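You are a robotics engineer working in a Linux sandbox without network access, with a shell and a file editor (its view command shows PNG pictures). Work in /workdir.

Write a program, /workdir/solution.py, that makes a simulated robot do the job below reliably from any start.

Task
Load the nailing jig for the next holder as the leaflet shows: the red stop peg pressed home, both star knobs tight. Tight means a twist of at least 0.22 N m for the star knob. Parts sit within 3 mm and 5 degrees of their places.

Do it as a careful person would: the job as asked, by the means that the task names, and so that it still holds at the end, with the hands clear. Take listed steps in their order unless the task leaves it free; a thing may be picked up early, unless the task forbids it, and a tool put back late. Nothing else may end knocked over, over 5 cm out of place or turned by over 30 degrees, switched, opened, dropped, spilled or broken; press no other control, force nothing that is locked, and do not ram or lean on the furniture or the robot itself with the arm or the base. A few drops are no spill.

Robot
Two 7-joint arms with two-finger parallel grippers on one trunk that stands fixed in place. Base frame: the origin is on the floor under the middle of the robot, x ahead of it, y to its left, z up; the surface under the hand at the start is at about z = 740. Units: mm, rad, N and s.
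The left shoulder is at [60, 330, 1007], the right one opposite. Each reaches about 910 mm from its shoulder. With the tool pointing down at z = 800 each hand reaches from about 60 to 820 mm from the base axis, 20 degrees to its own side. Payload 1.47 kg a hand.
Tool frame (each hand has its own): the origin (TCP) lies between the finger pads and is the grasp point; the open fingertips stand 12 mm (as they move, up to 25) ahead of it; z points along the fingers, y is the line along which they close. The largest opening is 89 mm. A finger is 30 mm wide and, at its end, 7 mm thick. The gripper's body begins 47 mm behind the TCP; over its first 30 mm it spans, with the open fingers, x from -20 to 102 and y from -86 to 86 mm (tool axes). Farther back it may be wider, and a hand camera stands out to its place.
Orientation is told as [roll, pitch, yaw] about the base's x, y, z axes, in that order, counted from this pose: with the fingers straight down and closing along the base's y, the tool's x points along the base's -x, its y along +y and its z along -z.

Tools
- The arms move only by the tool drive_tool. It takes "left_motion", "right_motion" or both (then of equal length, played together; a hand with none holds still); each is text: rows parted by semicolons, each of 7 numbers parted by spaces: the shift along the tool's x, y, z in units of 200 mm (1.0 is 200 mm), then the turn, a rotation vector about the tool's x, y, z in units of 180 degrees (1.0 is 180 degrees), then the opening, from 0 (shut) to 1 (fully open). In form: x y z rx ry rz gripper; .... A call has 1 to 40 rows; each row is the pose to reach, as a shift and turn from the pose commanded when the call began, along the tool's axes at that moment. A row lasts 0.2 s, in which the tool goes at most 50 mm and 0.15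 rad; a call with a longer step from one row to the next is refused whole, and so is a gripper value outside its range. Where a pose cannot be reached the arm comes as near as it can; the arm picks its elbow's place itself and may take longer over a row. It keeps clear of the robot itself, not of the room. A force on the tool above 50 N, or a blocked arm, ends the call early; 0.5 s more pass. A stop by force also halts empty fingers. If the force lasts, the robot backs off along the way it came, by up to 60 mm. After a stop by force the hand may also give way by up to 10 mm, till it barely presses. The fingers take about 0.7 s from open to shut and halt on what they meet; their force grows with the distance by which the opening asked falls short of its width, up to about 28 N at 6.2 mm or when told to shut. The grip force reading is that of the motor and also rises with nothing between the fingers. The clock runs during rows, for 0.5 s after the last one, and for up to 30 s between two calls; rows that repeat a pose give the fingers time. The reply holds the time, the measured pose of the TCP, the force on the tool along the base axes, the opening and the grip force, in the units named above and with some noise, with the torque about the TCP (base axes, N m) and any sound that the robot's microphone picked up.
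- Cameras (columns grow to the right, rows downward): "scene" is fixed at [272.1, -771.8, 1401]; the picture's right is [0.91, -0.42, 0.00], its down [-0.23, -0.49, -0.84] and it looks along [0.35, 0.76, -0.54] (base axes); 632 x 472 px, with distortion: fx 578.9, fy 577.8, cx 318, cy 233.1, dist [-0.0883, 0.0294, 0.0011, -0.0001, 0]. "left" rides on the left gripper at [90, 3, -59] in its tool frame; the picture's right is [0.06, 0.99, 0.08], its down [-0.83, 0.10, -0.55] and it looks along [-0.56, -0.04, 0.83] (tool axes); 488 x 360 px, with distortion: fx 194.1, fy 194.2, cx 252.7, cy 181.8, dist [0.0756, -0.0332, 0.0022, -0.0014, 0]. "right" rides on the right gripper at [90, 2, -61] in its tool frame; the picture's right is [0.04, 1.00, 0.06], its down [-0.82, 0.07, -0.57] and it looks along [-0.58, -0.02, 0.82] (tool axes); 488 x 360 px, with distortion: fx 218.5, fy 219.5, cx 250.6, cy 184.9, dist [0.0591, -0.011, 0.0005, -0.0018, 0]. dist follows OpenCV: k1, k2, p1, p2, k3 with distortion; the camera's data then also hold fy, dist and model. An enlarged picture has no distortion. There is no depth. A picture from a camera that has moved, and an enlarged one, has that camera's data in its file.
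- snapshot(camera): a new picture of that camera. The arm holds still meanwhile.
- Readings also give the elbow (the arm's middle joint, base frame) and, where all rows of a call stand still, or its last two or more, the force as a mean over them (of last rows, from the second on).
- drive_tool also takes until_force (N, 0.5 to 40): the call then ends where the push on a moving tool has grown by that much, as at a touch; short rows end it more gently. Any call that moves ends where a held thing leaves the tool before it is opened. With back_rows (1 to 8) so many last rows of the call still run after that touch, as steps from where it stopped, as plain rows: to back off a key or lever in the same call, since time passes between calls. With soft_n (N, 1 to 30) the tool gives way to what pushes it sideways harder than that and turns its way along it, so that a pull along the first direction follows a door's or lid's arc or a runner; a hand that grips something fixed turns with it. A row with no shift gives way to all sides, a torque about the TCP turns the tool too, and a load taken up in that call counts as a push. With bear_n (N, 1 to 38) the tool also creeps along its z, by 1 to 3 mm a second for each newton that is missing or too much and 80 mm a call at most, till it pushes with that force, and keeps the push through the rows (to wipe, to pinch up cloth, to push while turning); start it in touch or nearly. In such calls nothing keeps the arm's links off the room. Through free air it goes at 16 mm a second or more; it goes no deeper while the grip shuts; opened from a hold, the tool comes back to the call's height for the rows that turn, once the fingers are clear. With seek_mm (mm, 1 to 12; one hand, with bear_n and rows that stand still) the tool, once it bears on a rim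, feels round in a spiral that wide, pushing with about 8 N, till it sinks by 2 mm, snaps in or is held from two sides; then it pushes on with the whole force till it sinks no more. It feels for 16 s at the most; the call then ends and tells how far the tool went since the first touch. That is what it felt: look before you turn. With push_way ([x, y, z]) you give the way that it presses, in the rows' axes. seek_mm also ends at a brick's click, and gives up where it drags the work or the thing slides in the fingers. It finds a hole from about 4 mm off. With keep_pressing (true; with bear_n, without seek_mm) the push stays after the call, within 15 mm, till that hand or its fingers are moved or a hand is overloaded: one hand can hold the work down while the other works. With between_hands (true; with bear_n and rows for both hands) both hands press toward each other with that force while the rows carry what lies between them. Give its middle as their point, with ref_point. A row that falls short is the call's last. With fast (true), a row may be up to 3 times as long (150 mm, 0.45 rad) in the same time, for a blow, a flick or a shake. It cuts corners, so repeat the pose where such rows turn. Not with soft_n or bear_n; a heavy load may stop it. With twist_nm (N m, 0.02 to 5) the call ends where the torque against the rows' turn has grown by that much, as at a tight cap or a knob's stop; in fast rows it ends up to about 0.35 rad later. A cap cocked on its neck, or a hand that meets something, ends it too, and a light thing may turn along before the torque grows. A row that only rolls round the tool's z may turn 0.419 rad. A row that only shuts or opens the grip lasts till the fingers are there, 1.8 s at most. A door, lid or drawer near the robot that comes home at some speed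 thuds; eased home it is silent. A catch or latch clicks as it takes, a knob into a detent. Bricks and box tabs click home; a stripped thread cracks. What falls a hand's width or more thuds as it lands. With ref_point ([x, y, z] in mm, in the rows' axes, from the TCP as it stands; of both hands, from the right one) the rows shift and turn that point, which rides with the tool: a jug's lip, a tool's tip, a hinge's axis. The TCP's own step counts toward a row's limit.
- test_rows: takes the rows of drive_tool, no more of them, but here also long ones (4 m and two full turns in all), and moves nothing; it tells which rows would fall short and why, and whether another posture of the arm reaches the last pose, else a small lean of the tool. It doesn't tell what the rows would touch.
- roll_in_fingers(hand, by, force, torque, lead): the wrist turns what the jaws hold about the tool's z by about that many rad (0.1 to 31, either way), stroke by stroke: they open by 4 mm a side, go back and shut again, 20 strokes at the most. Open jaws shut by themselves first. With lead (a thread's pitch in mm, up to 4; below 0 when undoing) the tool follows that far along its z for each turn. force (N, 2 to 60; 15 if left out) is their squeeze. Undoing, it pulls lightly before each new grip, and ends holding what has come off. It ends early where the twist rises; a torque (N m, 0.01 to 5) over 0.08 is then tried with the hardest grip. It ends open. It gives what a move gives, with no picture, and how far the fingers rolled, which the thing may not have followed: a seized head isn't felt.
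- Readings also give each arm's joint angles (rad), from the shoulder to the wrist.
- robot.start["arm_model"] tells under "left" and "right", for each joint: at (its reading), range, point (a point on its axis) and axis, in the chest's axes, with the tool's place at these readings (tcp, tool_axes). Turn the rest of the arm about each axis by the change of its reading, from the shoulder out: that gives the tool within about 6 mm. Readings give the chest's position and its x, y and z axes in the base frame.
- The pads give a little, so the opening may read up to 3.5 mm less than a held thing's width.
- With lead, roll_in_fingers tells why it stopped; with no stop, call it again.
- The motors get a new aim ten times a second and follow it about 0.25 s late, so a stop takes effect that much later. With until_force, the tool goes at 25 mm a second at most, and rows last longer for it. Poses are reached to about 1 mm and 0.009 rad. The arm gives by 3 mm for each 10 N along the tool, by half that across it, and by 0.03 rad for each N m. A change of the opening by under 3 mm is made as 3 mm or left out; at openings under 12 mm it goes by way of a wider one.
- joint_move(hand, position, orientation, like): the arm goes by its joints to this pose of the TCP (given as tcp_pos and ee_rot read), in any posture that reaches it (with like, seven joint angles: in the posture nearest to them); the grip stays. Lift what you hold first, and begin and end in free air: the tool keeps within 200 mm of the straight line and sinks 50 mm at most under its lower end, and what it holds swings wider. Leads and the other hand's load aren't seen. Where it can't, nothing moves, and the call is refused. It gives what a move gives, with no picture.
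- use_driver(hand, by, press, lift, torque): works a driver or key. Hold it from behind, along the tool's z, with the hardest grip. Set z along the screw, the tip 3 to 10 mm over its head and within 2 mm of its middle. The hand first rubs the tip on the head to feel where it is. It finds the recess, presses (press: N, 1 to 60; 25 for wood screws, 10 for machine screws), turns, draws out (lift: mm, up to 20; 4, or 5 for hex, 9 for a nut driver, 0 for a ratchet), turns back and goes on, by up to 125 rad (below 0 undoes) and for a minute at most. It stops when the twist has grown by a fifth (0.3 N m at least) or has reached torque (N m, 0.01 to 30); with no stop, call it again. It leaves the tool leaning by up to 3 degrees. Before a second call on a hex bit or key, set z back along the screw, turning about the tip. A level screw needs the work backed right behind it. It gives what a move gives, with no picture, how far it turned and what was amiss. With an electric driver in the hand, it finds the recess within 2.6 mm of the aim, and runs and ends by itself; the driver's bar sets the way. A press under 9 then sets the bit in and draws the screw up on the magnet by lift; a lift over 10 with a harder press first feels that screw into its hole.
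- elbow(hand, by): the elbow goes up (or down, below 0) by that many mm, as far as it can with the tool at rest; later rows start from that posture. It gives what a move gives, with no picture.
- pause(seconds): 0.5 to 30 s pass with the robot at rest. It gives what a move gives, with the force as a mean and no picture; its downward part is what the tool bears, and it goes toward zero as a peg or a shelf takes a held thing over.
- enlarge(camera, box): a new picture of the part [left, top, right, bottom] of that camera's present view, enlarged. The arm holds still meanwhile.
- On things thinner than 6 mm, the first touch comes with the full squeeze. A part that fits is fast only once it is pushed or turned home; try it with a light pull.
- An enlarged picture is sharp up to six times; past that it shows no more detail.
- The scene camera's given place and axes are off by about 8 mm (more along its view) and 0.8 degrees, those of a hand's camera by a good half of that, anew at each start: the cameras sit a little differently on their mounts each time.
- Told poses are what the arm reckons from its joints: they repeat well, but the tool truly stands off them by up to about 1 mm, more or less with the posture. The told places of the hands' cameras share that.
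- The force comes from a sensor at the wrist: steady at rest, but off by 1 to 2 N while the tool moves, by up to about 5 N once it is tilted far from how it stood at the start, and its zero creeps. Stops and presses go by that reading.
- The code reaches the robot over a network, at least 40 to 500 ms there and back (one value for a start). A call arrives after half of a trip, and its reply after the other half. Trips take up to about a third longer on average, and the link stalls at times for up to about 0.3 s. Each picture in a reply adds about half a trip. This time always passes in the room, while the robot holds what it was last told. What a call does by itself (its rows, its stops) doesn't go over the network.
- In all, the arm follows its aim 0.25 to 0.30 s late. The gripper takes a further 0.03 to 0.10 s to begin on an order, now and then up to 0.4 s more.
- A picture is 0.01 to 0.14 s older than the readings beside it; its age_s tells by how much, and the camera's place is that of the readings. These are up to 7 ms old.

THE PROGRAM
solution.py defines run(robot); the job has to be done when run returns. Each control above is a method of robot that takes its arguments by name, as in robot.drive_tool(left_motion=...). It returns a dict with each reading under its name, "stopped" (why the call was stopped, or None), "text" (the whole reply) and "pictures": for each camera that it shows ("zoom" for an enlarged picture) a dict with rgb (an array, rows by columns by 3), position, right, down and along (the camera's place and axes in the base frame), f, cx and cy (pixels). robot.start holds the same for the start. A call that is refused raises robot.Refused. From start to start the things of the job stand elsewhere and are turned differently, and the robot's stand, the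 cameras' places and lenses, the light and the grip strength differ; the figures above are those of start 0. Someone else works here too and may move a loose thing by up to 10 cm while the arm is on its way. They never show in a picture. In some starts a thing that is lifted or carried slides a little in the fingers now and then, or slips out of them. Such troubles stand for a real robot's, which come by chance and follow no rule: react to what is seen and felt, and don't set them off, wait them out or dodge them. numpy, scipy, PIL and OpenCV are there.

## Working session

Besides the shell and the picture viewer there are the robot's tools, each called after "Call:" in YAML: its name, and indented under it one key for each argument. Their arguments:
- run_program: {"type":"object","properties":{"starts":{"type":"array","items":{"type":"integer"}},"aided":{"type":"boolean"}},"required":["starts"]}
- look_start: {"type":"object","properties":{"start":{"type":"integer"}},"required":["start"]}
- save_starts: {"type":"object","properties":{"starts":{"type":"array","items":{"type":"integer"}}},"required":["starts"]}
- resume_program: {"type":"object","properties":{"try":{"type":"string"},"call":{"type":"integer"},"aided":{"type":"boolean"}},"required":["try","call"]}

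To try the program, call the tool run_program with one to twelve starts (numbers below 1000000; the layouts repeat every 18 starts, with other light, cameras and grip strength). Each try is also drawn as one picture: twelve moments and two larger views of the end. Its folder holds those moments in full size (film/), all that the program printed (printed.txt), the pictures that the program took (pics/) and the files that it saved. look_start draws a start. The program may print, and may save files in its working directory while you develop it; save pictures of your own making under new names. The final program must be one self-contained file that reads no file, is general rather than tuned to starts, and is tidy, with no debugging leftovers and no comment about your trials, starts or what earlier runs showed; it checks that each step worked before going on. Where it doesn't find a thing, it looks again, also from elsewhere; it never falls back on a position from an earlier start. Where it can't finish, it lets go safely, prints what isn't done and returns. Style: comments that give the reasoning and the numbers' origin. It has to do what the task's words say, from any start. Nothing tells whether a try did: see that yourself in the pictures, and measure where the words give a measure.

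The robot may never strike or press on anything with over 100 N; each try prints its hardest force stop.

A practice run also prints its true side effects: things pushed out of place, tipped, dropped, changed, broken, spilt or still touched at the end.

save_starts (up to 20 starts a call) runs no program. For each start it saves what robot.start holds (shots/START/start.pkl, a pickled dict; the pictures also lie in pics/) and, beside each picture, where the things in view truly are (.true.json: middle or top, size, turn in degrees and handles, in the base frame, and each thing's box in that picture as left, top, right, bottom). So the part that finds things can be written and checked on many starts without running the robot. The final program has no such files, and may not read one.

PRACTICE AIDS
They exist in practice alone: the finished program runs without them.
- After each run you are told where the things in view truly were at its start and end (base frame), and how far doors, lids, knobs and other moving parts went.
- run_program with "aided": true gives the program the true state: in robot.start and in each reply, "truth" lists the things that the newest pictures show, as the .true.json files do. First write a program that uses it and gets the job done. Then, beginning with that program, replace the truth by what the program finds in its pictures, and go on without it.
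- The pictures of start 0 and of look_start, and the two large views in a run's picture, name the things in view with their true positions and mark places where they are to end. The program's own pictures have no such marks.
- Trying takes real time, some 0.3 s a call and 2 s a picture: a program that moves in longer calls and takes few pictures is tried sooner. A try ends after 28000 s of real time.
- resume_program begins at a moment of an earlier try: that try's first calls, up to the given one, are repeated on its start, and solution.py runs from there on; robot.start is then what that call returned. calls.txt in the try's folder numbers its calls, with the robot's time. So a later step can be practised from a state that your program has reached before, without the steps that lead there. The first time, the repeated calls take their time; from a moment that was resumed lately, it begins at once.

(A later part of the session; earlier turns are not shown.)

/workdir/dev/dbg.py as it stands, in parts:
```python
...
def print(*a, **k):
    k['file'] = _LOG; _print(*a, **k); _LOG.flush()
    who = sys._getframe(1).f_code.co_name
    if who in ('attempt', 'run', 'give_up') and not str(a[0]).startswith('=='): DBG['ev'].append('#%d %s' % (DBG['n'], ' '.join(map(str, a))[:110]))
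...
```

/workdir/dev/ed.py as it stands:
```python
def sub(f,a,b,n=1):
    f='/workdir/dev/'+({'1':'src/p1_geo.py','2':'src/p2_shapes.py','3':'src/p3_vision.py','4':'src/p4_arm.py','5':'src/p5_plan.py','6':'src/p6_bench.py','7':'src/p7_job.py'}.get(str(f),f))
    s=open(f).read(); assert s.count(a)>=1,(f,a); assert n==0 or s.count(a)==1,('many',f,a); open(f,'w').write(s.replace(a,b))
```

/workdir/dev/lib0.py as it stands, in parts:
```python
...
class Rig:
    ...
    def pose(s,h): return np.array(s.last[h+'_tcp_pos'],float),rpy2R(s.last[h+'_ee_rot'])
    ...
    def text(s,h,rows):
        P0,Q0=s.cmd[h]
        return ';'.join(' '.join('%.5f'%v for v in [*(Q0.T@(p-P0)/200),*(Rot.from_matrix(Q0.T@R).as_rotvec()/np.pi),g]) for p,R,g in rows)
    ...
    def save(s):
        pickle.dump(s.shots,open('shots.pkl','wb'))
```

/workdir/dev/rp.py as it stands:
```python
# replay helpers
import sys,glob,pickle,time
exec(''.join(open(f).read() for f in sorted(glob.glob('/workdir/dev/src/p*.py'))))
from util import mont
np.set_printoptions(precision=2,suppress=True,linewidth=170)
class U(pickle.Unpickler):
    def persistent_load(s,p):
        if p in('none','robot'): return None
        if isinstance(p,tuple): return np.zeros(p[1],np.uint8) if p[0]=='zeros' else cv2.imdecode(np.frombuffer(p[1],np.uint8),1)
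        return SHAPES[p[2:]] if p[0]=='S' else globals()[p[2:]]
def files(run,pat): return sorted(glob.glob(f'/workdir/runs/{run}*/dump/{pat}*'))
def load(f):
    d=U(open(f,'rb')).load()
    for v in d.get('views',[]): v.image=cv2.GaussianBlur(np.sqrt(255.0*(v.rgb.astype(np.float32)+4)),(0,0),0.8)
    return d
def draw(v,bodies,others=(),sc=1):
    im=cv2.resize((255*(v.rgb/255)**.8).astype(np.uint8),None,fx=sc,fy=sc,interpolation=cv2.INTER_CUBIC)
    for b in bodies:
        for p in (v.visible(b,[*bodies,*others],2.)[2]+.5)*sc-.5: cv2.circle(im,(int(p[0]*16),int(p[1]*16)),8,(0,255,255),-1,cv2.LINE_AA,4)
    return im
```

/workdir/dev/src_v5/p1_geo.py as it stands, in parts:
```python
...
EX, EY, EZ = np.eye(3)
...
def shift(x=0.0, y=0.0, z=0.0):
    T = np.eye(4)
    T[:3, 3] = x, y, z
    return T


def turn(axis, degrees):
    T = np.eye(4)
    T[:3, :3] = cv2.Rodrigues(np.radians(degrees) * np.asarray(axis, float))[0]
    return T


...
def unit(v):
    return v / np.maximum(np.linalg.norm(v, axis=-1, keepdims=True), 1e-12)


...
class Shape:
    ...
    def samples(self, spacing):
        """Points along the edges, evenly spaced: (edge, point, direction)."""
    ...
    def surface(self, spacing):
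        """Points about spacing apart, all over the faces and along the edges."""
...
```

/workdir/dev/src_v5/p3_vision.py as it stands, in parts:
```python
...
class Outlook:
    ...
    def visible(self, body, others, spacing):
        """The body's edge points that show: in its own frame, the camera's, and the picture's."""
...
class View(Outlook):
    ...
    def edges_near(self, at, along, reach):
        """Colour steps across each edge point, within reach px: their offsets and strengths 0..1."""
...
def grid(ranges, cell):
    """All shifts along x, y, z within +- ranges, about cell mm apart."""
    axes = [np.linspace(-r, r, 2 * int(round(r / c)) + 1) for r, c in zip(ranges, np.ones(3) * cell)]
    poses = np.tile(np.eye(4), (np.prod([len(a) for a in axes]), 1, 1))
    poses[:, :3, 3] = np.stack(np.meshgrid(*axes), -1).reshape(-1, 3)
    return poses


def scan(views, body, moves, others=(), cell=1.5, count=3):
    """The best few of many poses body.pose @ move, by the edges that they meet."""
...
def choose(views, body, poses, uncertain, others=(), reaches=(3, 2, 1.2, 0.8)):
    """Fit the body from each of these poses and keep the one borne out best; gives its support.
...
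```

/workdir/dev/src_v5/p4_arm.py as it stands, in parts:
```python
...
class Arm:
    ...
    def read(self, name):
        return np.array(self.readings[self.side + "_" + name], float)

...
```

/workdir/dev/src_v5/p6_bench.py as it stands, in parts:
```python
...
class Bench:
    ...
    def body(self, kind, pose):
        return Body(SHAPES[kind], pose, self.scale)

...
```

View /workdir/dev/a.png

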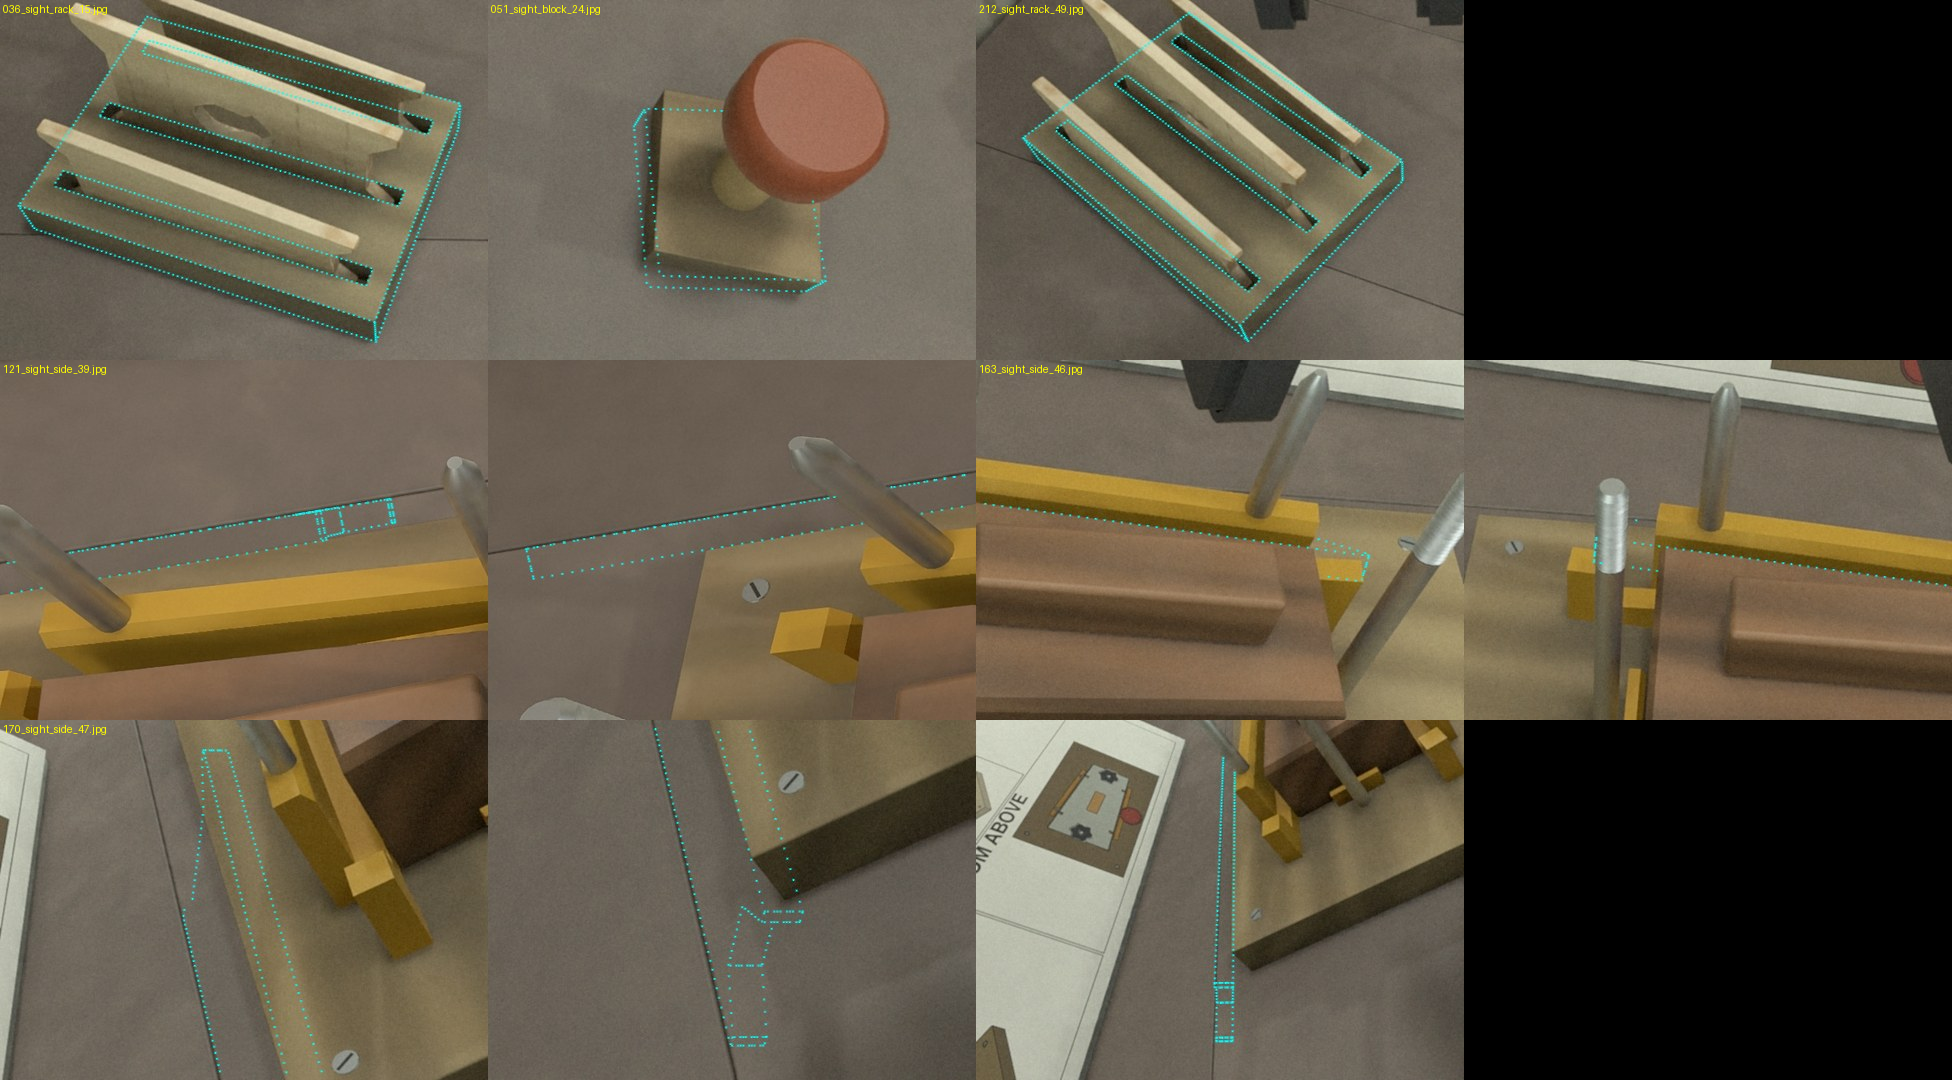

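```bash
cd /workdir/runs; python - <<'E'
import glob,re,collections,numpy as np
S=collections.defaultdict(list)
for f in sorted(glob.glob('0[23]*/log.txt')):
    L=open(f).read().split('== step 1')[0]
    if '== step 0' not in L: continue
    best=collections.defaultdict(list)
    for m in re.finditer(r'see #(\d+) (sight|find_racked) (\w+) ([\d.-]+)',L):
        best[m[2]+' '+m[3]].append(float(m[4]))
    for k,v in best.items(): S[k].append((f[:12],v))
for k,v in S.items():
    print(k,len(v))
    n={'sight knob':2,'find_racked side':2}.get(k,1)
    top=sorted((sorted(x)[::-1][min(n,len(x))-1],r) for r,x in v)
    print('  lowest true',top[:8])
    rest=sorted(((sorted(x)[::-1][n],r) for r,x in v if len(x)>n),reverse=True)
    print('  highest rest',rest[:8])
E
ls /workdir/runs/*/dump/*relief* | wc -l; du -sh /workdir/runs; df -h /workdir | tail -1
```

```text
sight core 46
  lowest true [(0.45, '030_start57/'), (0.49, '030_start49/'), (0.49, '030_start56/'), (0.53, '028_start39/'), (0.54, '021_start16/'), (0.55, '027_start37/'), (0.56, '027_start20/'), (0.56, '030_start52/')]
  highest rest []
sight guide 46
  lowest true [(0.68, '030_start53/'), (0.69, '030_start59/'), (0.7, '030_start50/'), (0.71, '027_start20/'), (0.72, '021_start2/l'), (0.72, '027_start34/'), (0.73, '026_start25/'), (0.73, '028_start44/')]
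  highest rest []
sight knob 46
  lowest true [(0.56, '027_start20/'), (0.62, '026_start21/'), (0.62, '030_start57/'), (0.64, '026_start30/'), (0.64, '030_start60/'), (0.67, '028_start38/'), (0.68, '030_start52/'), (0.68, '030_start55/')]
  highest rest []
sight rack 46
  lowest true [(0.38, '030_start51/'), (0.48, '030_start57/'), (0.51, '027_start29/'), (0.52, '030_start53/'), (0.53, '028_start40/'), (0.53, '028_start47/'), (0.54, '027_start33/'), (0.54, '030_start58/')]
  highest rest [(0.21, '030_start51/')]
find_racked face 45
  lowest true [(0.56, '028_start40/'), (0.63, '021_start1/l'), (0.66, '027_start37/'), (0.67, '028_start47/'), (0.71, '027_start18/'), (0.72, '027_start29/'), (0.72, '028_start36/'), (0.72, '028_start42/')]
  highest rest []
find_racked side 45
  lowest true [(0.53, '030_start56/'), (0.55, '027_start20/'), (0.59, '021_start2/l'), (0.63, '028_start38/'), (0.7, '027_start32/'), (0.75, '027_start31/'), (0.76, '027_start37/'), (0.77, '028_start45/')]
  highest rest []
sight peg 46
  lowest true [(0.63, '030_start60/'), (0.65, '027_start37/'), (0.65, '028_start39/'), (0.66, '028_start38/'), (0.67, '026_start21/'), (0.67, '026_start30/'), (0.68, '026_start24/'), (0.68, '027_start22/')]
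  highest rest []
sight block 46
  lowest true [(0.08, '028_start45/'), (0.09, '030_start50/'), (0.12, '028_start44/'), (0.13, '030_start51/'), (0.16, '028_start42/'), (0.16, '030_start55/'), (0.18, '030_start52/'), (0.23, '030_start60/')]
  highest rest [(0.42, '027_start37/'), (0.35, '027_start23/'), (0.32, '026_start30/')]
244
6.4G	/workdir/runs
/dev/vda        252G  7.9G   74G  10% /
```

```bash
cd /workdir/runs; ls */dump/*relief* | sed -E 's/\/dump\/[0-9]+_relief_/ /; s/.pkl//' | sort | uniq -c
```

```text
      3 019_start17 core
      1 021_start1 core
      5 021_start1 side
      3 021_start13 core
      4 021_start13 face
      1 021_start13 guide
      2 021_start13 knob
      1 021_start13 peg
      2 021_start13 side
      2 021_start16 core
      1 021_start16 side
      1 021_start2 core
      7 021_start2 side
      6 022_start1 side
      5 023_start1 side
      3 024_start2 side
      6 025_start1 side
      1 026_start25 knob
      3 027_start27 peg
      5 027_start29 face
      1 027_start31 face
      1 027_start35 face
      1 027_start37 core
      2 028_start36 core
      2 028_start36 face
      1 028_start36 side
      1 028_start48 face
      3 029_start27 peg
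    120 030_start50 side
     47 030_start51 side
      2 030_start55 face
      1 030_start55 guide
```

```bash
cd /workdir/dev; python - <<'E'
import glob
from PIL import Image, ImageDraw
fs=[]
for r,k in (('030_start57','core'),('030_start49','core'),('030_start56','core'),('028_start39','core'),('030_start57','rack'),('027_start29','rack'),('027_start20','knob'),('028_start45','block')):
    fs.append(sorted(glob.glob(f'/workdir/runs/{r}/ov/*sight_{k}*'))[0])
o=Image.new('RGB',(1952,720))
for i,f in enumerate(fs):
    o.paste(Image.open(f),(i%4*488,i//4*360)); ImageDraw.Draw(o).text((i%4*488+3,i//4*360+3),f[14:],fill=(255,255,0))
o.save('a.png')
E
cd /workdir/runs; python - <<'E'
import glob,re,collections,numpy as np
S=collections.defaultdict(list)
for f in sorted(glob.glob('02[78]*/log.txt')+glob.glob('030*/log.txt')):
    if 'start50' in f or 'start51' in f: continue
    L=open(f).read()
    for m in re.finditer(r'see #(\d+) (\w+) (\w+) ([\d.-]+)',L):
        S[m[2]+' '+m[3]].append((float(m[4]),f[:11]+'#'+m[1]))
for k,v in sorted(S.items()):
    v.sort(); print(k,len(v),'median',v[len(v)//2][0],' '.join('%.2f:%s'%x for x in v[:6]))
E
```

```text
calibrate fingers 68 median 0.73 0.56:030_start56#17 0.59:027_start37#17 0.60:027_start22#6 0.61:030_start53#17 0.63:028_start42#17 0.64:030_start55#6
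examine core 37 median 0.57 0.48:030_start55#252 0.50:027_start35#73 0.52:027_start37#114 0.52:028_start42#73 0.52:030_start49#72 0.52:030_start56#72
examine face 36 median 0.61 0.56:027_start23#200 0.56:027_start31#259 0.57:027_start33#198 0.58:030_start59#193 0.59:027_start20#198 0.59:028_start42#194
examine guide 34 median 0.73 0.65:027_start37#329 0.65:028_start38#310 0.67:027_start32#295 0.68:027_start23#285 0.68:027_start31#343 0.68:028_start42#281
examine knob 136 median 0.71 0.54:027_start33#345 0.59:030_start59#369 0.60:027_start23#379 0.60:027_start31#423 0.60:027_start32#348 0.61:027_start20#391
examine peg 68 median 0.63 0.52:027_start20#253 0.53:028_start39#253 0.55:027_start20#229 0.55:030_start57#250 0.56:027_start23#230 0.56:027_start23#255
examine side 73 median 0.67 0.53:027_start27#109 0.53:027_start35#115 0.56:027_start20#109 0.56:027_start20#143 0.56:027_start27#143 0.56:027_start35#149
find_racked face 35 median 0.78 0.30:028_start48#157 0.56:028_start40#38 0.66:027_start37#38 0.67:028_start47#38 0.71:027_start18#38 0.72:027_start29#38
find_racked side 68 median 0.85 0.53:030_start56#38 0.55:027_start20#38 0.61:030_start56#38 0.63:028_start38#38 0.64:028_start38#38 0.70:027_start32#38
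measure core 68 median 0.58 0.40:027_start27#65 0.42:030_start55#65 0.45:027_start37#106 0.46:030_start56#64 0.47:030_start49#59 0.50:027_start23#63
measure face 72 median 0.58 0.46:027_start29#307 0.48:027_start35#230 0.49:027_start29#302 0.49:027_start31#207 0.51:027_start31#246 0.51:027_start32#192
measure guide 72 median 0.69 0.49:027_start27#337 0.50:027_start22#288 0.50:028_start47#269 0.52:030_start57#273 0.53:028_start44#266 0.56:028_start42#273
measure knob 136 median 0.72 0.46:027_start27#401 0.48:027_start27#406 0.54:027_start33#362 0.56:028_start36#454 0.58:028_start45#343 0.58:030_start49#319
measure peg 70 median 0.64 0.52:027_start20#221 0.53:030_start54#232 0.54:027_start23#222 0.54:030_start54#227 0.56:030_start49#239 0.57:030_start52#228
measure side 137 median 0.6 0.44:027_start18#144 0.45:027_start18#130 0.47:027_start31#118 0.48:027_start18#136 0.49:027_start34#96 0.49:027_start35#141
scour core 1 median 0.33 0.33:027_start37#81
scour face 10 median 0.62 0.32:027_start29#216 0.48:027_start29#242 0.61:030_start55#237 0.62:027_start31#227 0.62:027_start35#211 0.62:028_start36#283
scour guide 1 median 0.58 0.58:030_start55#357
scour peg 1 median 0.75 0.75:027_start27#246
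scour side 1 median 0.75 0.75:028_start36#175
sight block 40 median 0.48 0.08:028_start45#41 0.12:028_start44#41 0.13:027_start23#45 0.16:028_start42#41 0.16:030_start55#41 0.18:030_start52#41
sight core 119 median 0.65 0.06:027_start37#53 0.06:027_start37#68 0.06:030_start54#49 0.09:027_start37#60 0.09:027_start37#66 0.11:027_start37#61
sight face 165 median 0.71 0.15:027_start29#174 0.16:028_start48#150 0.19:027_start29#249 0.20:027_start29#166 0.32:027_start29#218 0.46:027_start29#244
sight guide 114 median 0.79 0.02:030_start52#265 0.06:030_start53#264 0.09:027_start29#377 0.58:027_start29#383 0.60:030_start53#270 0.68:030_start53#29
sight knob 228 median 0.75 0.01:027_start32#301 0.01:027_start33#298 0.01:028_start42#287 0.01:028_start46#292 0.02:027_start18#301 0.56:027_start20#32
sight peg 105 median 0.7 0.53:027_start20#206 0.57:027_start20#203 0.58:030_start55#290 0.60:030_start56#202 0.61:027_start18#216 0.61:028_start38#205
sight rack 44 median 0.56 0.08:027_start29#227 0.08:027_start29#228 0.09:028_start48#163 0.11:027_start29#229 0.12:028_start48#164 0.17:028_start48#162
sight side 149 median 0.75 0.45:030_start57#116 0.47:028_start36#198 0.48:028_start36#158 0.48:028_start48#84 0.50:027_start37#161 0.52:027_start20#120
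```

View /workdir/dev/a.png

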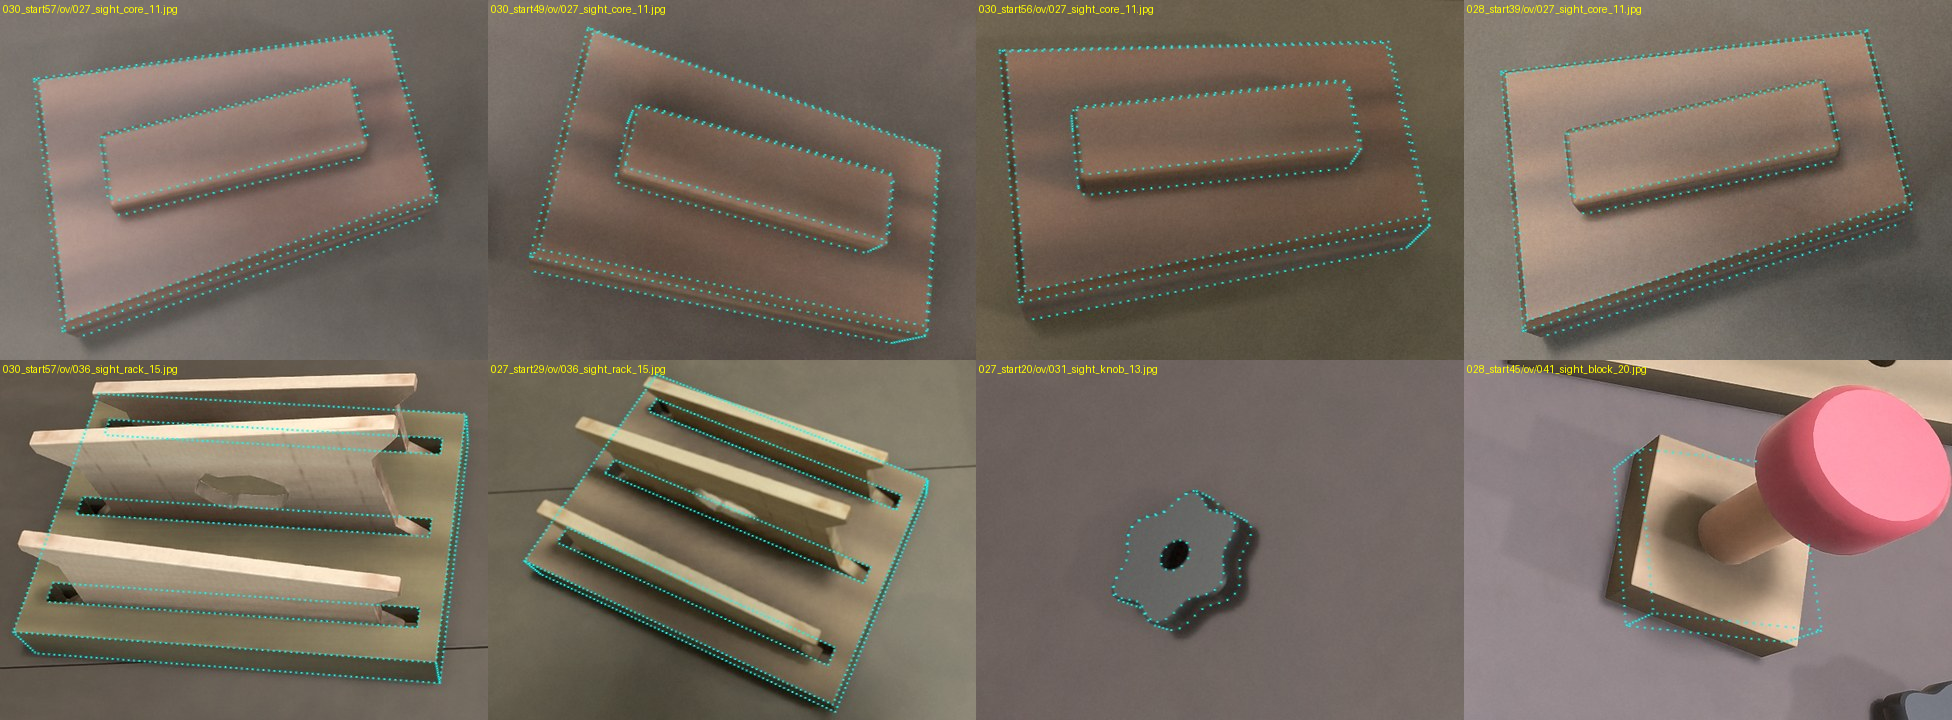

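```bash
cd /workdir/dev; cp -r src src_v6; cat > mkset.py <<'E'
import sys
exec(open('rp.py').read())
import re,collections
rng=np.random.default_rng(int(sys.argv[1]))
S=collections.defaultdict(list)
for f in sorted(glob.glob('/workdir/runs/02[78]*/log.txt')+glob.glob('/workdir/runs/030*/log.txt')):
    for m in re.finditer(r'see #(\d+) (sight|measure|examine) (\w+) ([\d.-]+)',open(f).read()):
        if ('start50' in f or 'start51' in f) and m[3]=='side' or m[3]=='block': continue
        if float(m[4])>0.35: S[m[2]+' '+m[3]].append((float(m[4]),f[:-7]+'dump/%03d_%s_%s.pkl'%(int(m[1]),m[2],m[3])))
todo=[]
for k,v in sorted(S.items()):
    v.sort(); todo+=v[:14]+v[14::max(1,len(v)//8)]
todo=todo[int(sys.argv[1])::2]
out=[]
for s0,f in todo:
    try: d=load(f)
    except Exception as e: continue
    V,b,O=d['views'],d['body'],d['others']
    s=choose(V,b,d['poses'],d['uncertain'],O,*d['a'],**d['k']); P=b.pose
    def rec(): return [v.visible(b,O,1.5) for v in V]
    item=dict(f=f,kind=b.kind,s=s,pos=rec(),neg=[])
    ref=cKDTree(b.surface(1.0))
    for k in range(3):
        mv=rng.normal(size=3)*[1,1,.3]; mv=unit(mv)*rng.uniform(6,30)
        b.pose=P@shift(*mv)@turn(EZ,rng.normal()*[0,3,20][k])
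        s=choose(V,b,[b.pose]+scan(V,b,grid((4,4,2),1.3),O,count=1),d['uncertain'],O)
        off=ref.query(b.surface(4.0))[0].max()
        if off>4: item['neg'].append((off,s,rec()))
    out.append(item)
pickle.dump(out,open('set%s.pkl'%sys.argv[1],'wb')); print(len(out))
E
(OMP_NUM_THREADS=1 timeout 560 python mkset.py 0 & OMP_NUM_THREADS=1 timeout 560 python mkset.py 1; wait) 2>&1 | tail
```

```text
202
203
```

```bash
cd /workdir/dev; cat > evset.py <<'E'
exec(open('rp.py').read())
import collections
IT=pickle.load(open('set0.pkl','rb'))+pickle.load(open('set1.pkl','rb'))
def near_(self, at, along, reach, asides, a,b,c):
    normal = np.c_[-along[:, 1], along[:, 0]]
    offsets = np.arange(-reach - 2.0, reach + 2.5)
    profile = 0.0
    for aside in asides:
        grid = ((at + aside * along)[:, None] + offsets[:, None] * normal[:, None]).astype(np.float32)
        profile += cv2.remap(self.image, grid, None, cv2.INTER_CUBIC, borderMode=cv2.BORDER_REPLICATE)
    slope = np.linalg.norm(profile[:, 2:] - profile[:, :-2], axis=2) / 2/len(asides)
    before, peak, after = slope[:, :-2], slope[:, 1:-1], slope[:, 2:]
    strength = np.clip((peak - a * self.grain) / (b * self.grain + c), 0, 1)
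    strength *= (peak > before) & (peak >= after)
    place = offsets[2:-2] + 0.5 * (before - after) / np.minimum(before - 2 * peak + after, -1e-6)
    return normal, place, strength
def sup(V,R,asides,a,b,c,w):
    found,count=0,0
    for view,(_,q,at,along) in zip(V,R):
        if len(q):
            near = np.maximum(0.35 * view.f / q[:, 2:], 0.8)
            _, place, strength = near_(view,at, along, int(4 * near.max() + 1),asides,a,b,c)
            on = (strength * (np.abs(place) < near)).max(1)
            beside = (strength * (np.abs(np.abs(place) - 3.5 * near) < near / 2)).max(1)
            found, count = found + np.sum(on - w * beside), count + len(q)
    return found/(count+13.3)
A3=(-2,0,2);A5=(-4,-2,0,2,4);A7=(-6,-4,-2,0,2,4,6)
VAR=[(A3,1.2,4,4,.5),(A3,1.2,2,2,.5),(A3,1.0,1.5,1,.5),(A5,1.0,2,1.5,.5),(A5,.9,1,1,.5),(A5,.9,1,1,1),(A7,.8,1,.7,.5),(A7,.8,1,.7,1)]
P=collections.defaultdict(list);N=collections.defaultdict(list);G=[]
for it in IT:
    V=load(it['f'])['views']; key=it['f'].split('/')[-1][4:-4]; G+=[v.grain for v in V]
    P[key].append([sup(V,it['pos'],*v) for v in VAR])
    for off,s,R in it['neg']: N[key].append([sup(V,R,*v) for v in VAR])
print('grain',np.percentile(G,[0,10,50,90,100]))
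for k in sorted(P):
    print('%-14s'%k,'pos min',np.min(P[k],0),' neg 50%',np.percentile(N[k],50,axis=0),'90%',np.percentile(N[k],90,axis=0))
E
python evset.py
```

```text
grain [0.25 0.58 0.89 1.37 1.74]
_examine_guide pos min [0.74 0.75 0.75 0.76 0.75 0.66 0.74 0.64]  neg 50% [0.17 0.18 0.2  0.18 0.19 0.13 0.2  0.13] 90% [0.18 0.19 0.21 0.2  0.21 0.14 0.22 0.13]
_examine_peg   pos min [0.62 0.66 0.65 0.63 0.62 0.51 0.6  0.48]  neg 50% [0.04 0.06 0.08 0.06 0.08 0.03 0.1  0.05] 90% [0.05 0.07 0.09 0.07 0.1  0.03 0.11 0.05]
_measure_guide pos min [0.58 0.6  0.61 0.6  0.61 0.52 0.6  0.51]  neg 50% [0.24 0.25 0.26 0.25 0.26 0.2  0.27 0.21] 90% [0.28 0.29 0.3  0.3  0.31 0.25 0.32 0.25]
examine_core   pos min [0.48 0.56 0.57 0.57 0.57 0.43 0.57 0.42]  neg 50% [0.13 0.16 0.18 0.17 0.19 0.1  0.19 0.09] 90% [0.24 0.27 0.28 0.27 0.28 0.19 0.29 0.19]
examine_face   pos min [0.55 0.56 0.56 0.55 0.55 0.44 0.55 0.44]  neg 50% [0.09 0.11 0.14 0.12 0.14 0.07 0.15 0.08] 90% [0.27 0.29 0.31 0.3  0.32 0.25 0.33 0.25]
examine_guide  pos min [0.65 0.66 0.65 0.65 0.64 0.54 0.63 0.53]  neg 50% [0.07 0.09 0.11 0.09 0.12 0.05 0.12 0.06] 90% [0.28 0.29 0.3  0.3  0.3  0.21 0.31 0.22]
examine_knob   pos min [0.54 0.59 0.58 0.57 0.56 0.47 0.52 0.43]  neg 50% [0.13 0.15 0.17 0.15 0.18 0.09 0.18 0.09] 90% [0.2  0.21 0.23 0.22 0.23 0.16 0.24 0.15]
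examine_peg    pos min [0.52 0.58 0.59 0.57 0.57 0.44 0.54 0.4 ]  neg 50% [0.07 0.09 0.12 0.1  0.12 0.05 0.13 0.05] 90% [0.17 0.19 0.22 0.2  0.23 0.12 0.23 0.12]
examine_side   pos min [0.53 0.55 0.55 0.55 0.56 0.42 0.54 0.4 ]  neg 50% [0.29 0.31 0.31 0.32 0.33 0.22 0.33 0.23] 90% [0.51 0.52 0.52 0.53 0.53 0.43 0.52 0.42]
measure_core   pos min [0.41 0.44 0.44 0.43 0.43 0.32 0.43 0.3 ]  neg 50% [0.11 0.13 0.15 0.14 0.16 0.07 0.16 0.06] 90% [0.21 0.23 0.25 0.23 0.25 0.16 0.25 0.16]
measure_face   pos min [0.46 0.48 0.47 0.49 0.48 0.38 0.48 0.37]  neg 50% [0.12 0.14 0.16 0.15 0.16 0.09 0.17 0.1 ] 90% [0.24 0.26 0.28 0.27 0.28 0.2  0.29 0.21]
measure_guide  pos min [0.49 0.49 0.49 0.5  0.5  0.37 0.5  0.35]  neg 50% [0.11 0.12 0.14 0.13 0.14 0.07 0.15 0.07] 90% [0.26 0.29 0.3  0.29 0.3  0.24 0.31 0.24]
measure_knob   pos min [0.48 0.5  0.49 0.48 0.47 0.31 0.46 0.29]  neg 50% [0.16 0.18 0.21 0.19 0.22 0.09 0.21 0.08] 90% [0.22 0.23 0.26 0.24 0.26 0.13 0.27 0.14]
measure_peg    pos min [0.52 0.55 0.55 0.55 0.55 0.42 0.54 0.4 ]  neg 50% [0.09 0.12 0.14 0.12 0.15 0.07 0.16 0.07] 90% [0.18 0.2  0.21 0.21 0.23 0.13 0.25 0.13]
measure_side   pos min [0.44 0.45 0.46 0.45 0.45 0.32 0.46 0.32]  neg 50% [0.23 0.26 0.27 0.26 0.28 0.16 0.28 0.16] 90% [0.34 0.36 0.36 0.35 0.36 0.24 0.37 0.24]
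sight_core     pos min [0.43 0.51 0.53 0.53 0.54 0.2  0.53 0.19]  neg 50% [0.09 0.11 0.15 0.13 0.16 0.06 0.15 0.06] 90% [0.34 0.41 0.42 0.42 0.42 0.25 0.42 0.26]
sight_face     pos min [0.46 0.46 0.46 0.46 0.45 0.32 0.45 0.29]  neg 50% [0.33 0.34 0.35 0.34 0.35 0.21 0.35 0.2 ] 90% [0.56 0.59 0.58 0.58 0.58 0.46 0.59 0.47]
sight_guide    pos min [0.58 0.58 0.57 0.56 0.56 0.33 0.54 0.3 ]  neg 50% [0.06 0.07 0.09 0.08 0.09 0.05 0.1  0.05] 90% [0.37 0.39 0.39 0.4  0.39 0.29 0.39 0.29]
sight_knob     pos min [0.56 0.62 0.64 0.54 0.55 0.48 0.48 0.39]  neg 50% [0.12 0.14 0.17 0.14 0.16 0.08 0.17 0.08] 90% [0.2  0.21 0.27 0.22 0.26 0.14 0.27 0.16]
sight_peg      pos min [0.53 0.58 0.6  0.6  0.62 0.44 0.61 0.43]  neg 50% [0.07 0.1  0.15 0.1  0.14 0.04 0.14 0.04] 90% [0.15 0.17 0.2  0.16 0.2  0.1  0.2  0.09]
sight_rack     pos min [0.37 0.4  0.42 0.42 0.44 0.38 0.44 0.38]  neg 50% [0.1  0.12 0.13 0.12 0.13 0.08 0.14 0.08] 90% [0.31 0.33 0.34 0.33 0.34 0.28 0.35 0.28]
sight_side     pos min [0.45 0.45 0.46 0.46 0.47 0.31 0.49 0.32]  neg 50% [0.4  0.41 0.42 0.41 0.44 0.3  0.45 0.3 ] 90% [0.61 0.6  0.61 0.6  0.6  0.5  0.6  0.47]
```

```bash
cd /workdir/dev; python - <<'E'
from ed import sub
sub(3,'''            on = (strength * (np.abs(place) < near)).max(1)
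''','''            strength = np.minimum(2 * strength, 1.0)     # a faint edge in the right place counts in full
            on = (strength * (np.abs(place) < near)).max(1)
''')
E
cat > ph.py <<'E'
exec(open('rp.py').read())
import re,os
from PIL import Image
def sup2(views, body, others):
    F=[];A=[];X=[]
    for view in views:
        own, q, at, along = view.visible(body, others, 1.5)
        if len(q):
            near = np.maximum(0.35 * view.f / q[:, 2:], 0.8)
            _, place, strength = view.edges_near(at, along, int(4 * near.max() + 1))
            strength=np.minimum(2*strength,1)
            on = (strength * (np.abs(place) < near)).max(1)
            beside = (strength * (np.abs(np.abs(place) - 3.5 * near) < near / 2)).max(1)
            S=body.shape.samples(1.5); i=cKDTree(S['point']).query(own)[1]
            F.append(on-.5*beside); A.append(np.abs(S['along'][i,0])>.9); X.append(own[:,0])
    F,A,X=map(np.concatenate,(F,A,X))
    m=lambda k:F[k].sum()/(k.sum()+13.3)
    return m(A|~A),m(A),m(~A),m(~A&(X<0)),m(~A&(X>0))
ims=[];k=0
for run in sorted(set(f.split('/dump')[0] for f in glob.glob('/workdir/runs/*/dump/*relief*'))):
    fs=sorted(glob.glob(run+'/dump/*'),key=lambda f:int(os.path.basename(f).split('_')[0]))
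    last=None
    for f in fs:
        n=int(os.path.basename(f).split('_')[0])
        if 'relief' in f: last=(n,f); continue
        if last and 'sight' in f and n-last[0]<=2:
            last=(n,last[1])
            try: d=load(f)
            except Exception as e: continue
            V,b,O=d['views'],d['body'],d['others']
            s=choose(V,b,d['poses'],d['uncertain'],O,*d['a'],**d['k'])
            if s<.35: continue
            job=load(last[1])['job']
            P=b.surface(2.0); T=cKDTree(np.concatenate([o.surface(1.5) for o in O]))
            gap=min(P[:,2].min()-job.table,T.query(P)[0].min())
            r=sup2(V,b,O)
            print(k,f[14:],np.array(r),'gap %.1f'%gap,'low %.1f'%(P[:,2].min()-job.table),'touch',(T.query(P)[0]<1).sum(),b.pose[:3,3].round())
            im=np.concatenate([draw(v,[b],O) for v in (V*2)[:2]],1); im=cv2.resize(im,(488,180),interpolation=cv2.INTER_AREA)
            cv2.putText(im,'%d  %.2f %.2f'%(k,r[0],r[2]),(3,16),0,.55,(255,255,0),2); ims.append(im); k+=1
while len(ims)%4: ims.append(ims[0]*0)
M=np.concatenate([np.concatenate(ims[i:i+4],1) for i in range(0,len(ims),4)])
for j in range(0,len(M),1440): Image.fromarray(M[j:j+1440]).save('ph%d.png'%(j//1440))
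E
python ph.py
```

```text
0 019_start17/dump/091_sight_core.pkl [0.37 0.53 0.06 0.08 0.03] gap 4.6 low 4.6 touch 0 [ 554. -212.  743.]
1 021_start1/dump/072_sight_core.pkl [0.81 0.81 0.8  0.83 0.66] gap 0.1 low 0.1 touch 0 [ 550. -206.  742.]
2 021_start1/dump/138_sight_side.pkl [0.85 0.91 0.69 0.76 0.47] gap 0.1 low 0.4 touch 97 [668. 332. 759.]
3 021_start1/dump/160_sight_side.pkl [0.77 0.91 0.4  0.66 0.02] gap -3.9 low -3.9 touch 179 [670. 332. 754.]
4 021_start1/dump/175_sight_side.pkl [0.85 0.89 0.69 0.75 0.52] gap 0.1 low 0.1 touch 105 [668. 332. 758.]
5 021_start1/dump/190_sight_side.pkl [0.83 0.87 0.68 0.77 0.46] gap 0.1 low 0.9 touch 138 [667. 332. 759.]
6 021_start1/dump/205_sight_side.pkl [0.82 0.9  0.58 0.56 0.5 ] gap -0.7 low -0.7 touch 119 [668. 332. 758.]
7 021_start13/dump/174_sight_side.pkl [0.73 0.73 0.64 0.51 0.63] gap 0.2 low 5.8 touch 96 [646. 222. 780.]
8 021_start13/dump/270_sight_side.pkl [0.73 0.76 0.56 0.63 0.35] gap 0.2 low 4.4 touch 80 [685. 238. 780.]
9 021_start13/dump/369_sight_face.pkl [0.4  0.58 0.05 0.08 0.01] gap -12.2 low -12.2 touch 100 [615. 174. 805.]
10 021_start13/dump/417_sight_face.pkl [0.49 0.76 0.09 0.06 0.18] gap 0.1 low 0.9 touch 138 [599. 210. 800.]
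11 021_start13/dump/499_sight_peg.pkl [0.48 0.48 0.46 0.5  0.38] gap 0.3 low 8.7 touch 85 [498.  58. 767.]
12 021_start13/dump/588_sight_guide.pkl [0.75 0.72 0.78 0.83 0.62] gap -0.1 low -0.1 touch 0 [ 671. -344.  745.]
13 021_start13/dump/649_sight_knob.pkl [0.86 0.75 0.83 0.81 0.71] gap 1.0 low 1.0 touch 0 [506. -51. 745.]
14 021_start13/dump/722_sight_knob.pkl [0.81 0.7  0.79 0.79 0.65] gap 0.7 low 0.7 touch 0 [ 467. -167.  746.]
15 021_start16/dump/082_sight_core.pkl [0.69 0.66 0.73 0.8  0.53] gap -0.0 low -0.0 touch 0 [ 576. -201.  742.]
16 021_start16/dump/191_sight_side.pkl [0.45 0.54 0.15 0.04 0.25] gap 5.5 low 5.5 touch 0 [902. 164. 770.]
17 021_start2/dump/072_sight_core.pkl [0.75 0.74 0.73 0.58 0.88] gap -0.5 low -0.5 touch 0 [ 506. -231.  744.]
18 021_start2/dump/137_sight_side.pkl [0.8  0.91 0.41 0.25 0.49] gap 0.2 low 2.0 touch 118 [538. 293. 774.]
19 021_start2/dump/210_sight_side.pkl [0.64 0.69 0.45 0.48 0.34] gap 1.6 low 25.1 touch 0 [557. 293. 773.]
20 021_start2/dump/272_sight_side.pkl [0.79 0.9  0.44 0.55 0.29] gap 0.8 low 24.0 touch 138 [557. 294. 772.]
21 021_start2/dump/287_sight_side.pkl [0.82 0.9  0.51 0.58 0.35] gap 0.7 low 23.9 touch 305 [557. 294. 772.]
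22 021_start2/dump/302_sight_side.pkl [0.81 0.9  0.5  0.59 0.34] gap 0.7 low 23.9 touch 241 [557. 294. 772.]
23 021_start2/dump/317_sight_side.pkl [0.79 0.9  0.46 0.53 0.33] gap 0.9 low 24.1 touch 66 [557. 294. 772.]
24 021_start2/dump/332_sight_side.pkl [0.79 0.9  0.43 0.51 0.31] gap 0.9 low 24.1 touch 68 [557. 294. 772.]
25 022_start1/dump/138_sight_side.pkl [0.76 0.77 0.7  0.76 0.48] gap 0.1 low 0.3 touch 90 [668. 332. 758.]
26 022_start1/dump/201_sight_side.pkl [0.83 0.89 0.63 0.68 0.47] gap -0.5 low -0.5 touch 119 [667. 332. 759.]
27 022_start1/dump/234_sight_side.pkl [0.84 0.9  0.65 0.7  0.48] gap 0.1 low 0.6 touch 87 [667. 331. 759.]
28 022_start1/dump/267_sight_side.pkl [0.84 0.9  0.64 0.71 0.46] gap 0.2 low 0.2 touch 119 [667. 331. 759.]
29 022_start1/dump/300_sight_side.pkl [0.84 0.9  0.68 0.77 0.43] gap 0.1 low 0.6 touch 127 [666. 331. 759.]
30 022_start1/dump/333_sight_side.pkl [0.84 0.9  0.67 0.76 0.43] gap 0.2 low 0.7 touch 97 [667. 331. 759.]
31 023_start1/dump/200_sight_side.pkl [0.87 0.95 0.64 0.68 0.48] gap -0.7 low -0.7 touch 118 [675. 337. 756.]
32 023_start1/dump/221_sight_side.pkl [0.81 0.89 0.65 0.69 0.48] gap -0.0 low -0.0 touch 323 [677. 337. 746.]
33 023_start1/dump/236_sight_side.pkl [0.78 0.88 0.6  0.58 0.52] gap -0.1 low -0.1 touch 286 [677. 337. 746.]
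34 023_start1/dump/251_sight_side.pkl [0.81 0.88 0.66 0.64 0.56] gap 0.1 low 0.2 touch 158 [677. 337. 747.]
35 023_start1/dump/266_sight_side.pkl [0.77 0.88 0.57 0.5  0.55] gap -0.5 low -0.5 touch 370 [677. 337. 745.]
36 024_start2/dump/272_sight_side.pkl [0.82 0.9  0.51 0.58 0.37] gap 0.4 low 23.4 touch 1619 [557. 294. 771.]
37 024_start2/dump/287_sight_side.pkl [0.81 0.91 0.46 0.53 0.33] gap 0.7 low 23.9 touch 373 [557. 294. 772.]
38 024_start2/dump/308_sight_side.pkl [0.82 0.94 0.52 0.62 0.34] gap 0.1 low 20.5 touch 375 [567. 224. 770.]
39 025_start1/dump/221_sight_side.pkl [0.8  0.88 0.64 0.63 0.53] gap -0.1 low -0.1 touch 234 [677. 337. 747.]
40 025_start1/dump/243_sight_side.pkl [0.78 0.89 0.61 0.64 0.49] gap -0.1 low -0.1 touch 68 [665. 378. 746.]
41 025_start1/dump/259_sight_side.pkl [0.79 0.86 0.62 0.58 0.58] gap -0.2 low -0.2 touch 65 [665. 379. 746.]
42 025_start1/dump/278_sight_side.pkl [0.76 0.88 0.54 0.52 0.47] gap -0.5 low -0.5 touch 64 [665. 379. 746.]
43 025_start1/dump/300_sight_side.pkl [0.76 0.86 0.53 0.61 0.36] gap 0.3 low 0.5 touch 34 [654. 407. 746.]
44 025_start1/dump/320_sight_side.pkl [0.77 0.82 0.62 0.59 0.55] gap -0.6 low -0.6 touch 36 [654. 407. 745.]
45 026_start25/dump/358_sight_knob.pkl [0.83 0.75 0.79 0.74 0.71] gap 3.6 low 3.6 touch 0 [490. -94. 748.]
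46 027_start27/dump/247_sight_peg.pkl [0.71 0.59 0.72 0.64 0.76] gap 1.1 low 1.1 touch 0 [ 458. -251.  753.]
47 027_start29/dump/244_sight_face.pkl [0.47 0.68 0.11 0.06 0.13] gap 0.1 low 2.4 touch 52 [562. 230. 802.]
48 027_start29/dump/265_sight_face.pkl [0.65 0.69 0.58 0.7  0.14] gap 0.1 low 2.6 touch 124 [557. 260. 785.]
49 027_start31/dump/229_sight_face.pkl [0.68 0.75 0.54 0.52 0.51] gap 0.0 low 0.0 touch 0 [ 490. -304.  748.]
50 027_start35/dump/213_sight_face.pkl [0.74 0.86 0.53 0.39 0.65] gap -1.9 low -1.9 touch 0 [ 490. -299.  745.]
51 027_start37/dump/083_sight_core.pkl [0.66 0.64 0.67 0.68 0.55] gap 0.0 low 0.0 touch 0 [ 572. -244.  742.]
52 028_start36/dump/080_sight_core.pkl [0.73 0.66 0.85 0.91 0.68] gap 1.4 low 1.4 touch 0 [ 569. -261.  739.]
53 028_start36/dump/177_sight_side.pkl [0.83 0.92 0.5  0.34 0.56] gap 0.1 low 5.3 touch 86 [616. 276. 771.]
54 028_start36/dump/285_sight_face.pkl [0.62 0.71 0.44 0.36 0.5 ] gap 0.3 low 0.3 touch 0 [ 490. -300.  743.]
55 028_start36/dump/312_sight_face.pkl [0.63 0.7  0.5  0.38 0.58] gap 0.3 low 0.3 touch 0 [ 493. -306.  743.]
56 028_start48/dump/178_sight_face.pkl [0.7  0.7  0.64 0.59 0.58] gap 0.2 low 5.2 touch 114 [559. 233. 779.]
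57 029_start27/dump/321_sight_peg.pkl [0.7  0.55 0.7  0.65 0.67] gap 0.1 low 0.1 touch 13 [528. -25. 753.]
58 029_start27/dump/358_sight_peg.pkl [0.77 0.66 0.76 0.69 0.79] gap 0.3 low 0.3 touch 0 [ 548. -261.  753.]
59 030_start50/dump/107_sight_side.pkl [ 0.47  0.58  0.1   0.19 -0.  ] gap 1.5 low 1.8 touch 0 [756. 107. 776.]
60 030_start50/dump/247_sight_side.pkl [0.37 0.55 0.09 0.11 0.03] gap 0.2 low 21.2 touch 237 [629. 260. 789.]
61 030_start50/dump/271_sight_side.pkl [0.45 0.55 0.06 0.05 0.06] gap 4.8 low 4.8 touch 0 [854. 283. 778.]
62 030_start50/dump/273_sight_side.pkl [0.6 0.6 0.4 0.4 0. ] gap -6.6 low -6.6 touch 1081 [571. 313. 782.]
63 030_start50/dump/312_sight_side.pkl [0.47 0.61 0.09 0.05 0.13] gap 0.1 low 11.0 touch 598 [567. 371. 788.]
64 030_start50/dump/364_sight_side.pkl [0.84 0.9  0.66 0.57 0.67] gap -1.6 low -1.6 touch 0 [ 491. -301.  775.]
65 030_start50/dump/387_sight_side.pkl [0.71 0.86 0.35 0.22 0.51] gap 0.1 low 4.0 touch 118 [569. 300. 779.]
66 030_start50/dump/422_sight_side.pkl [0.43 0.49 0.21 0.2  0.17] gap 0.3 low 0.7 touch 101 [572. 268. 782.]
67 030_start50/dump/435_sight_side.pkl [0.4  0.55 0.11 0.14 0.07] gap 0.2 low 8.9 touch 125 [562. 359. 786.]
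68 030_start50/dump/626_sight_side.pkl [0.49 0.68 0.15 0.17 0.13] gap 28.8 low 28.8 touch 0 [ 477. -533.  786.]
69 030_start50/dump/655_sight_side.pkl [0.45 0.67 0.14 0.19 0.11] gap 33.3 low 33.3 touch 0 [ 476. -532.  789.]
70 030_start50/dump/737_sight_side.pkl [0.39 0.51 0.14 0.19 0.11] gap 37.1 low 37.1 touch 0 [ 472. -493.  793.]
71 030_start50/dump/893_sight_side.pkl [ 0.4   0.62  0.03 -0.03  0.06] gap 0.0 low 45.2 touch 375 [689.  70. 824.]
72 030_start50/dump/906_sight_side.pkl [0.66 0.71 0.02 0.02 0.  ] gap -1.5 low -1.5 touch 526 [628. 147. 757.]
73 030_start50/dump/932_sight_side.pkl [0.37 0.48 0.06 0.04 0.06] gap 0.1 low 1.6 touch 611 [647.  47. 781.]
74 030_start50/dump/980_sight_side.pkl [0.48 0.65 0.18 0.04 0.26] gap 7.7 low 7.7 touch 0 [802. 101. 761.]
75 030_start50/dump/1063_sight_side.pkl [0.46 0.57 0.21 0.01 0.32] gap 0.2 low 9.7 touch 128 [566. 361. 785.]
76 030_start50/dump/1217_sight_side.pkl [0.42 0.62 0.13 0.24 0.09] gap 32.2 low 32.2 touch 0 [ 477. -536.  788.]
77 030_start50/dump/1426_sight_side.pkl [0.51 0.64 0.29 0.25 0.52] gap -10.0 low -10.0 touch 0 [ 520. -457.  780.]
78 030_start50/dump/1456_sight_side.pkl [0.47 0.62 0.13 0.25 0.1 ] gap 30.2 low 30.2 touch 0 [ 477. -534.  786.]
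79 030_start50/dump/1583_sight_side.pkl [0.55 0.75 0.17 0.2  0.08] gap 0.0 low 6.4 touch 565 [628.  54. 784.]
80 030_start50/dump/1693_sight_side.pkl [ 0.45  0.59  0.2   0.26 -0.  ] gap -1.9 low -1.9 touch 0 [847. 321. 772.]
81 030_start50/dump/1825_sight_side.pkl [0.48 0.56 0.21 0.11 0.29] gap -0.2 low -0.2 touch 0 [ 386. -444.  768.]
82 030_start51/dump/121_sight_side.pkl [0.63 0.77 0.36 0.28 0.52] gap -4.5 low -4.5 touch 57 [756.  35. 767.]
83 030_start51/dump/134_sight_side.pkl [0.37 0.46 0.09 0.13 0.02] gap -5.6 low -5.6 touch 728 [626.  -4. 775.]
84 030_start51/dump/163_sight_side.pkl [0.63 0.7  0.31 0.11 0.45] gap 0.1 low 17.3 touch 523 [721. -30. 785.]
85 030_start51/dump/208_sight_side.pkl [0.35 0.5  0.17 0.01 0.23] gap -4.6 low -4.6 touch 213 [ 653. -171.  756.]
86 030_start51/dump/250_sight_side.pkl [0.37 0.47 0.11 0.15 0.05] gap -2.6 low -2.6 touch 609 [624. -16. 777.]
87 030_start51/dump/264_sight_side.pkl [0.58 0.73 0.12 0.08 0.15] gap -7.2 low -7.2 touch 0 [688. 246. 784.]
88 030_start51/dump/374_sight_side.pkl [0.62 0.7  0.23 0.2  0.2 ] gap -9.4 low -9.4 touch 527 [675. 233. 780.]
89 030_start51/dump/416_sight_side.pkl [0.36 0.47 0.14 0.16 0.08] gap 13.9 low 13.9 touch 0 [611. 248. 794.]
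90 030_start51/dump/478_sight_side.pkl [0.71 0.75 0.11 0.01 0.14] gap 0.1 low 3.3 touch 619 [689. -44. 777.]
91 030_start51/dump/505_sight_side.pkl [0.37 0.53 0.16 0.04 0.21] gap -6.0 low -6.0 touch 343 [ 664. -172.  754.]
92 030_start51/dump/518_sight_side.pkl [0.53 0.63 0.29 0.12 0.37] gap 0.1 low 1.8 touch 492 [627. -18. 782.]
93 030_start51/dump/544_sight_side.pkl [0.36 0.46 0.06 0.09 0.01] gap -4.8 low -4.8 touch 755 [627.  -4. 774.]
94 030_start51/dump/708_sight_side.pkl [0.52 0.62 0.19 0.15 0.21] gap -0.1 low -0.1 touch 272 [ 682. -282.  765.]
95 030_start51/dump/759_sight_side.pkl [0.6  0.86 0.05 0.08 0.03] gap 1.5 low 1.5 touch 0 [489. 328. 775.]
96 030_start55/dump/211_sight_face.pkl [0.74 0.86 0.45 0.46 0.39] gap -0.4 low -0.4 touch 0 [ 491. -300.  742.]
97 030_start55/dump/239_sight_face.pkl [0.59 0.63 0.49 0.59 0.29] gap -0.0 low -0.0 touch 0 [ 547. -244.  743.]
98 030_start55/dump/359_sight_guide.pkl [0.71 0.66 0.8  0.83 0.7 ] gap -0.6 low -0.6 touch 0 [ 707. -210.  739.]
```

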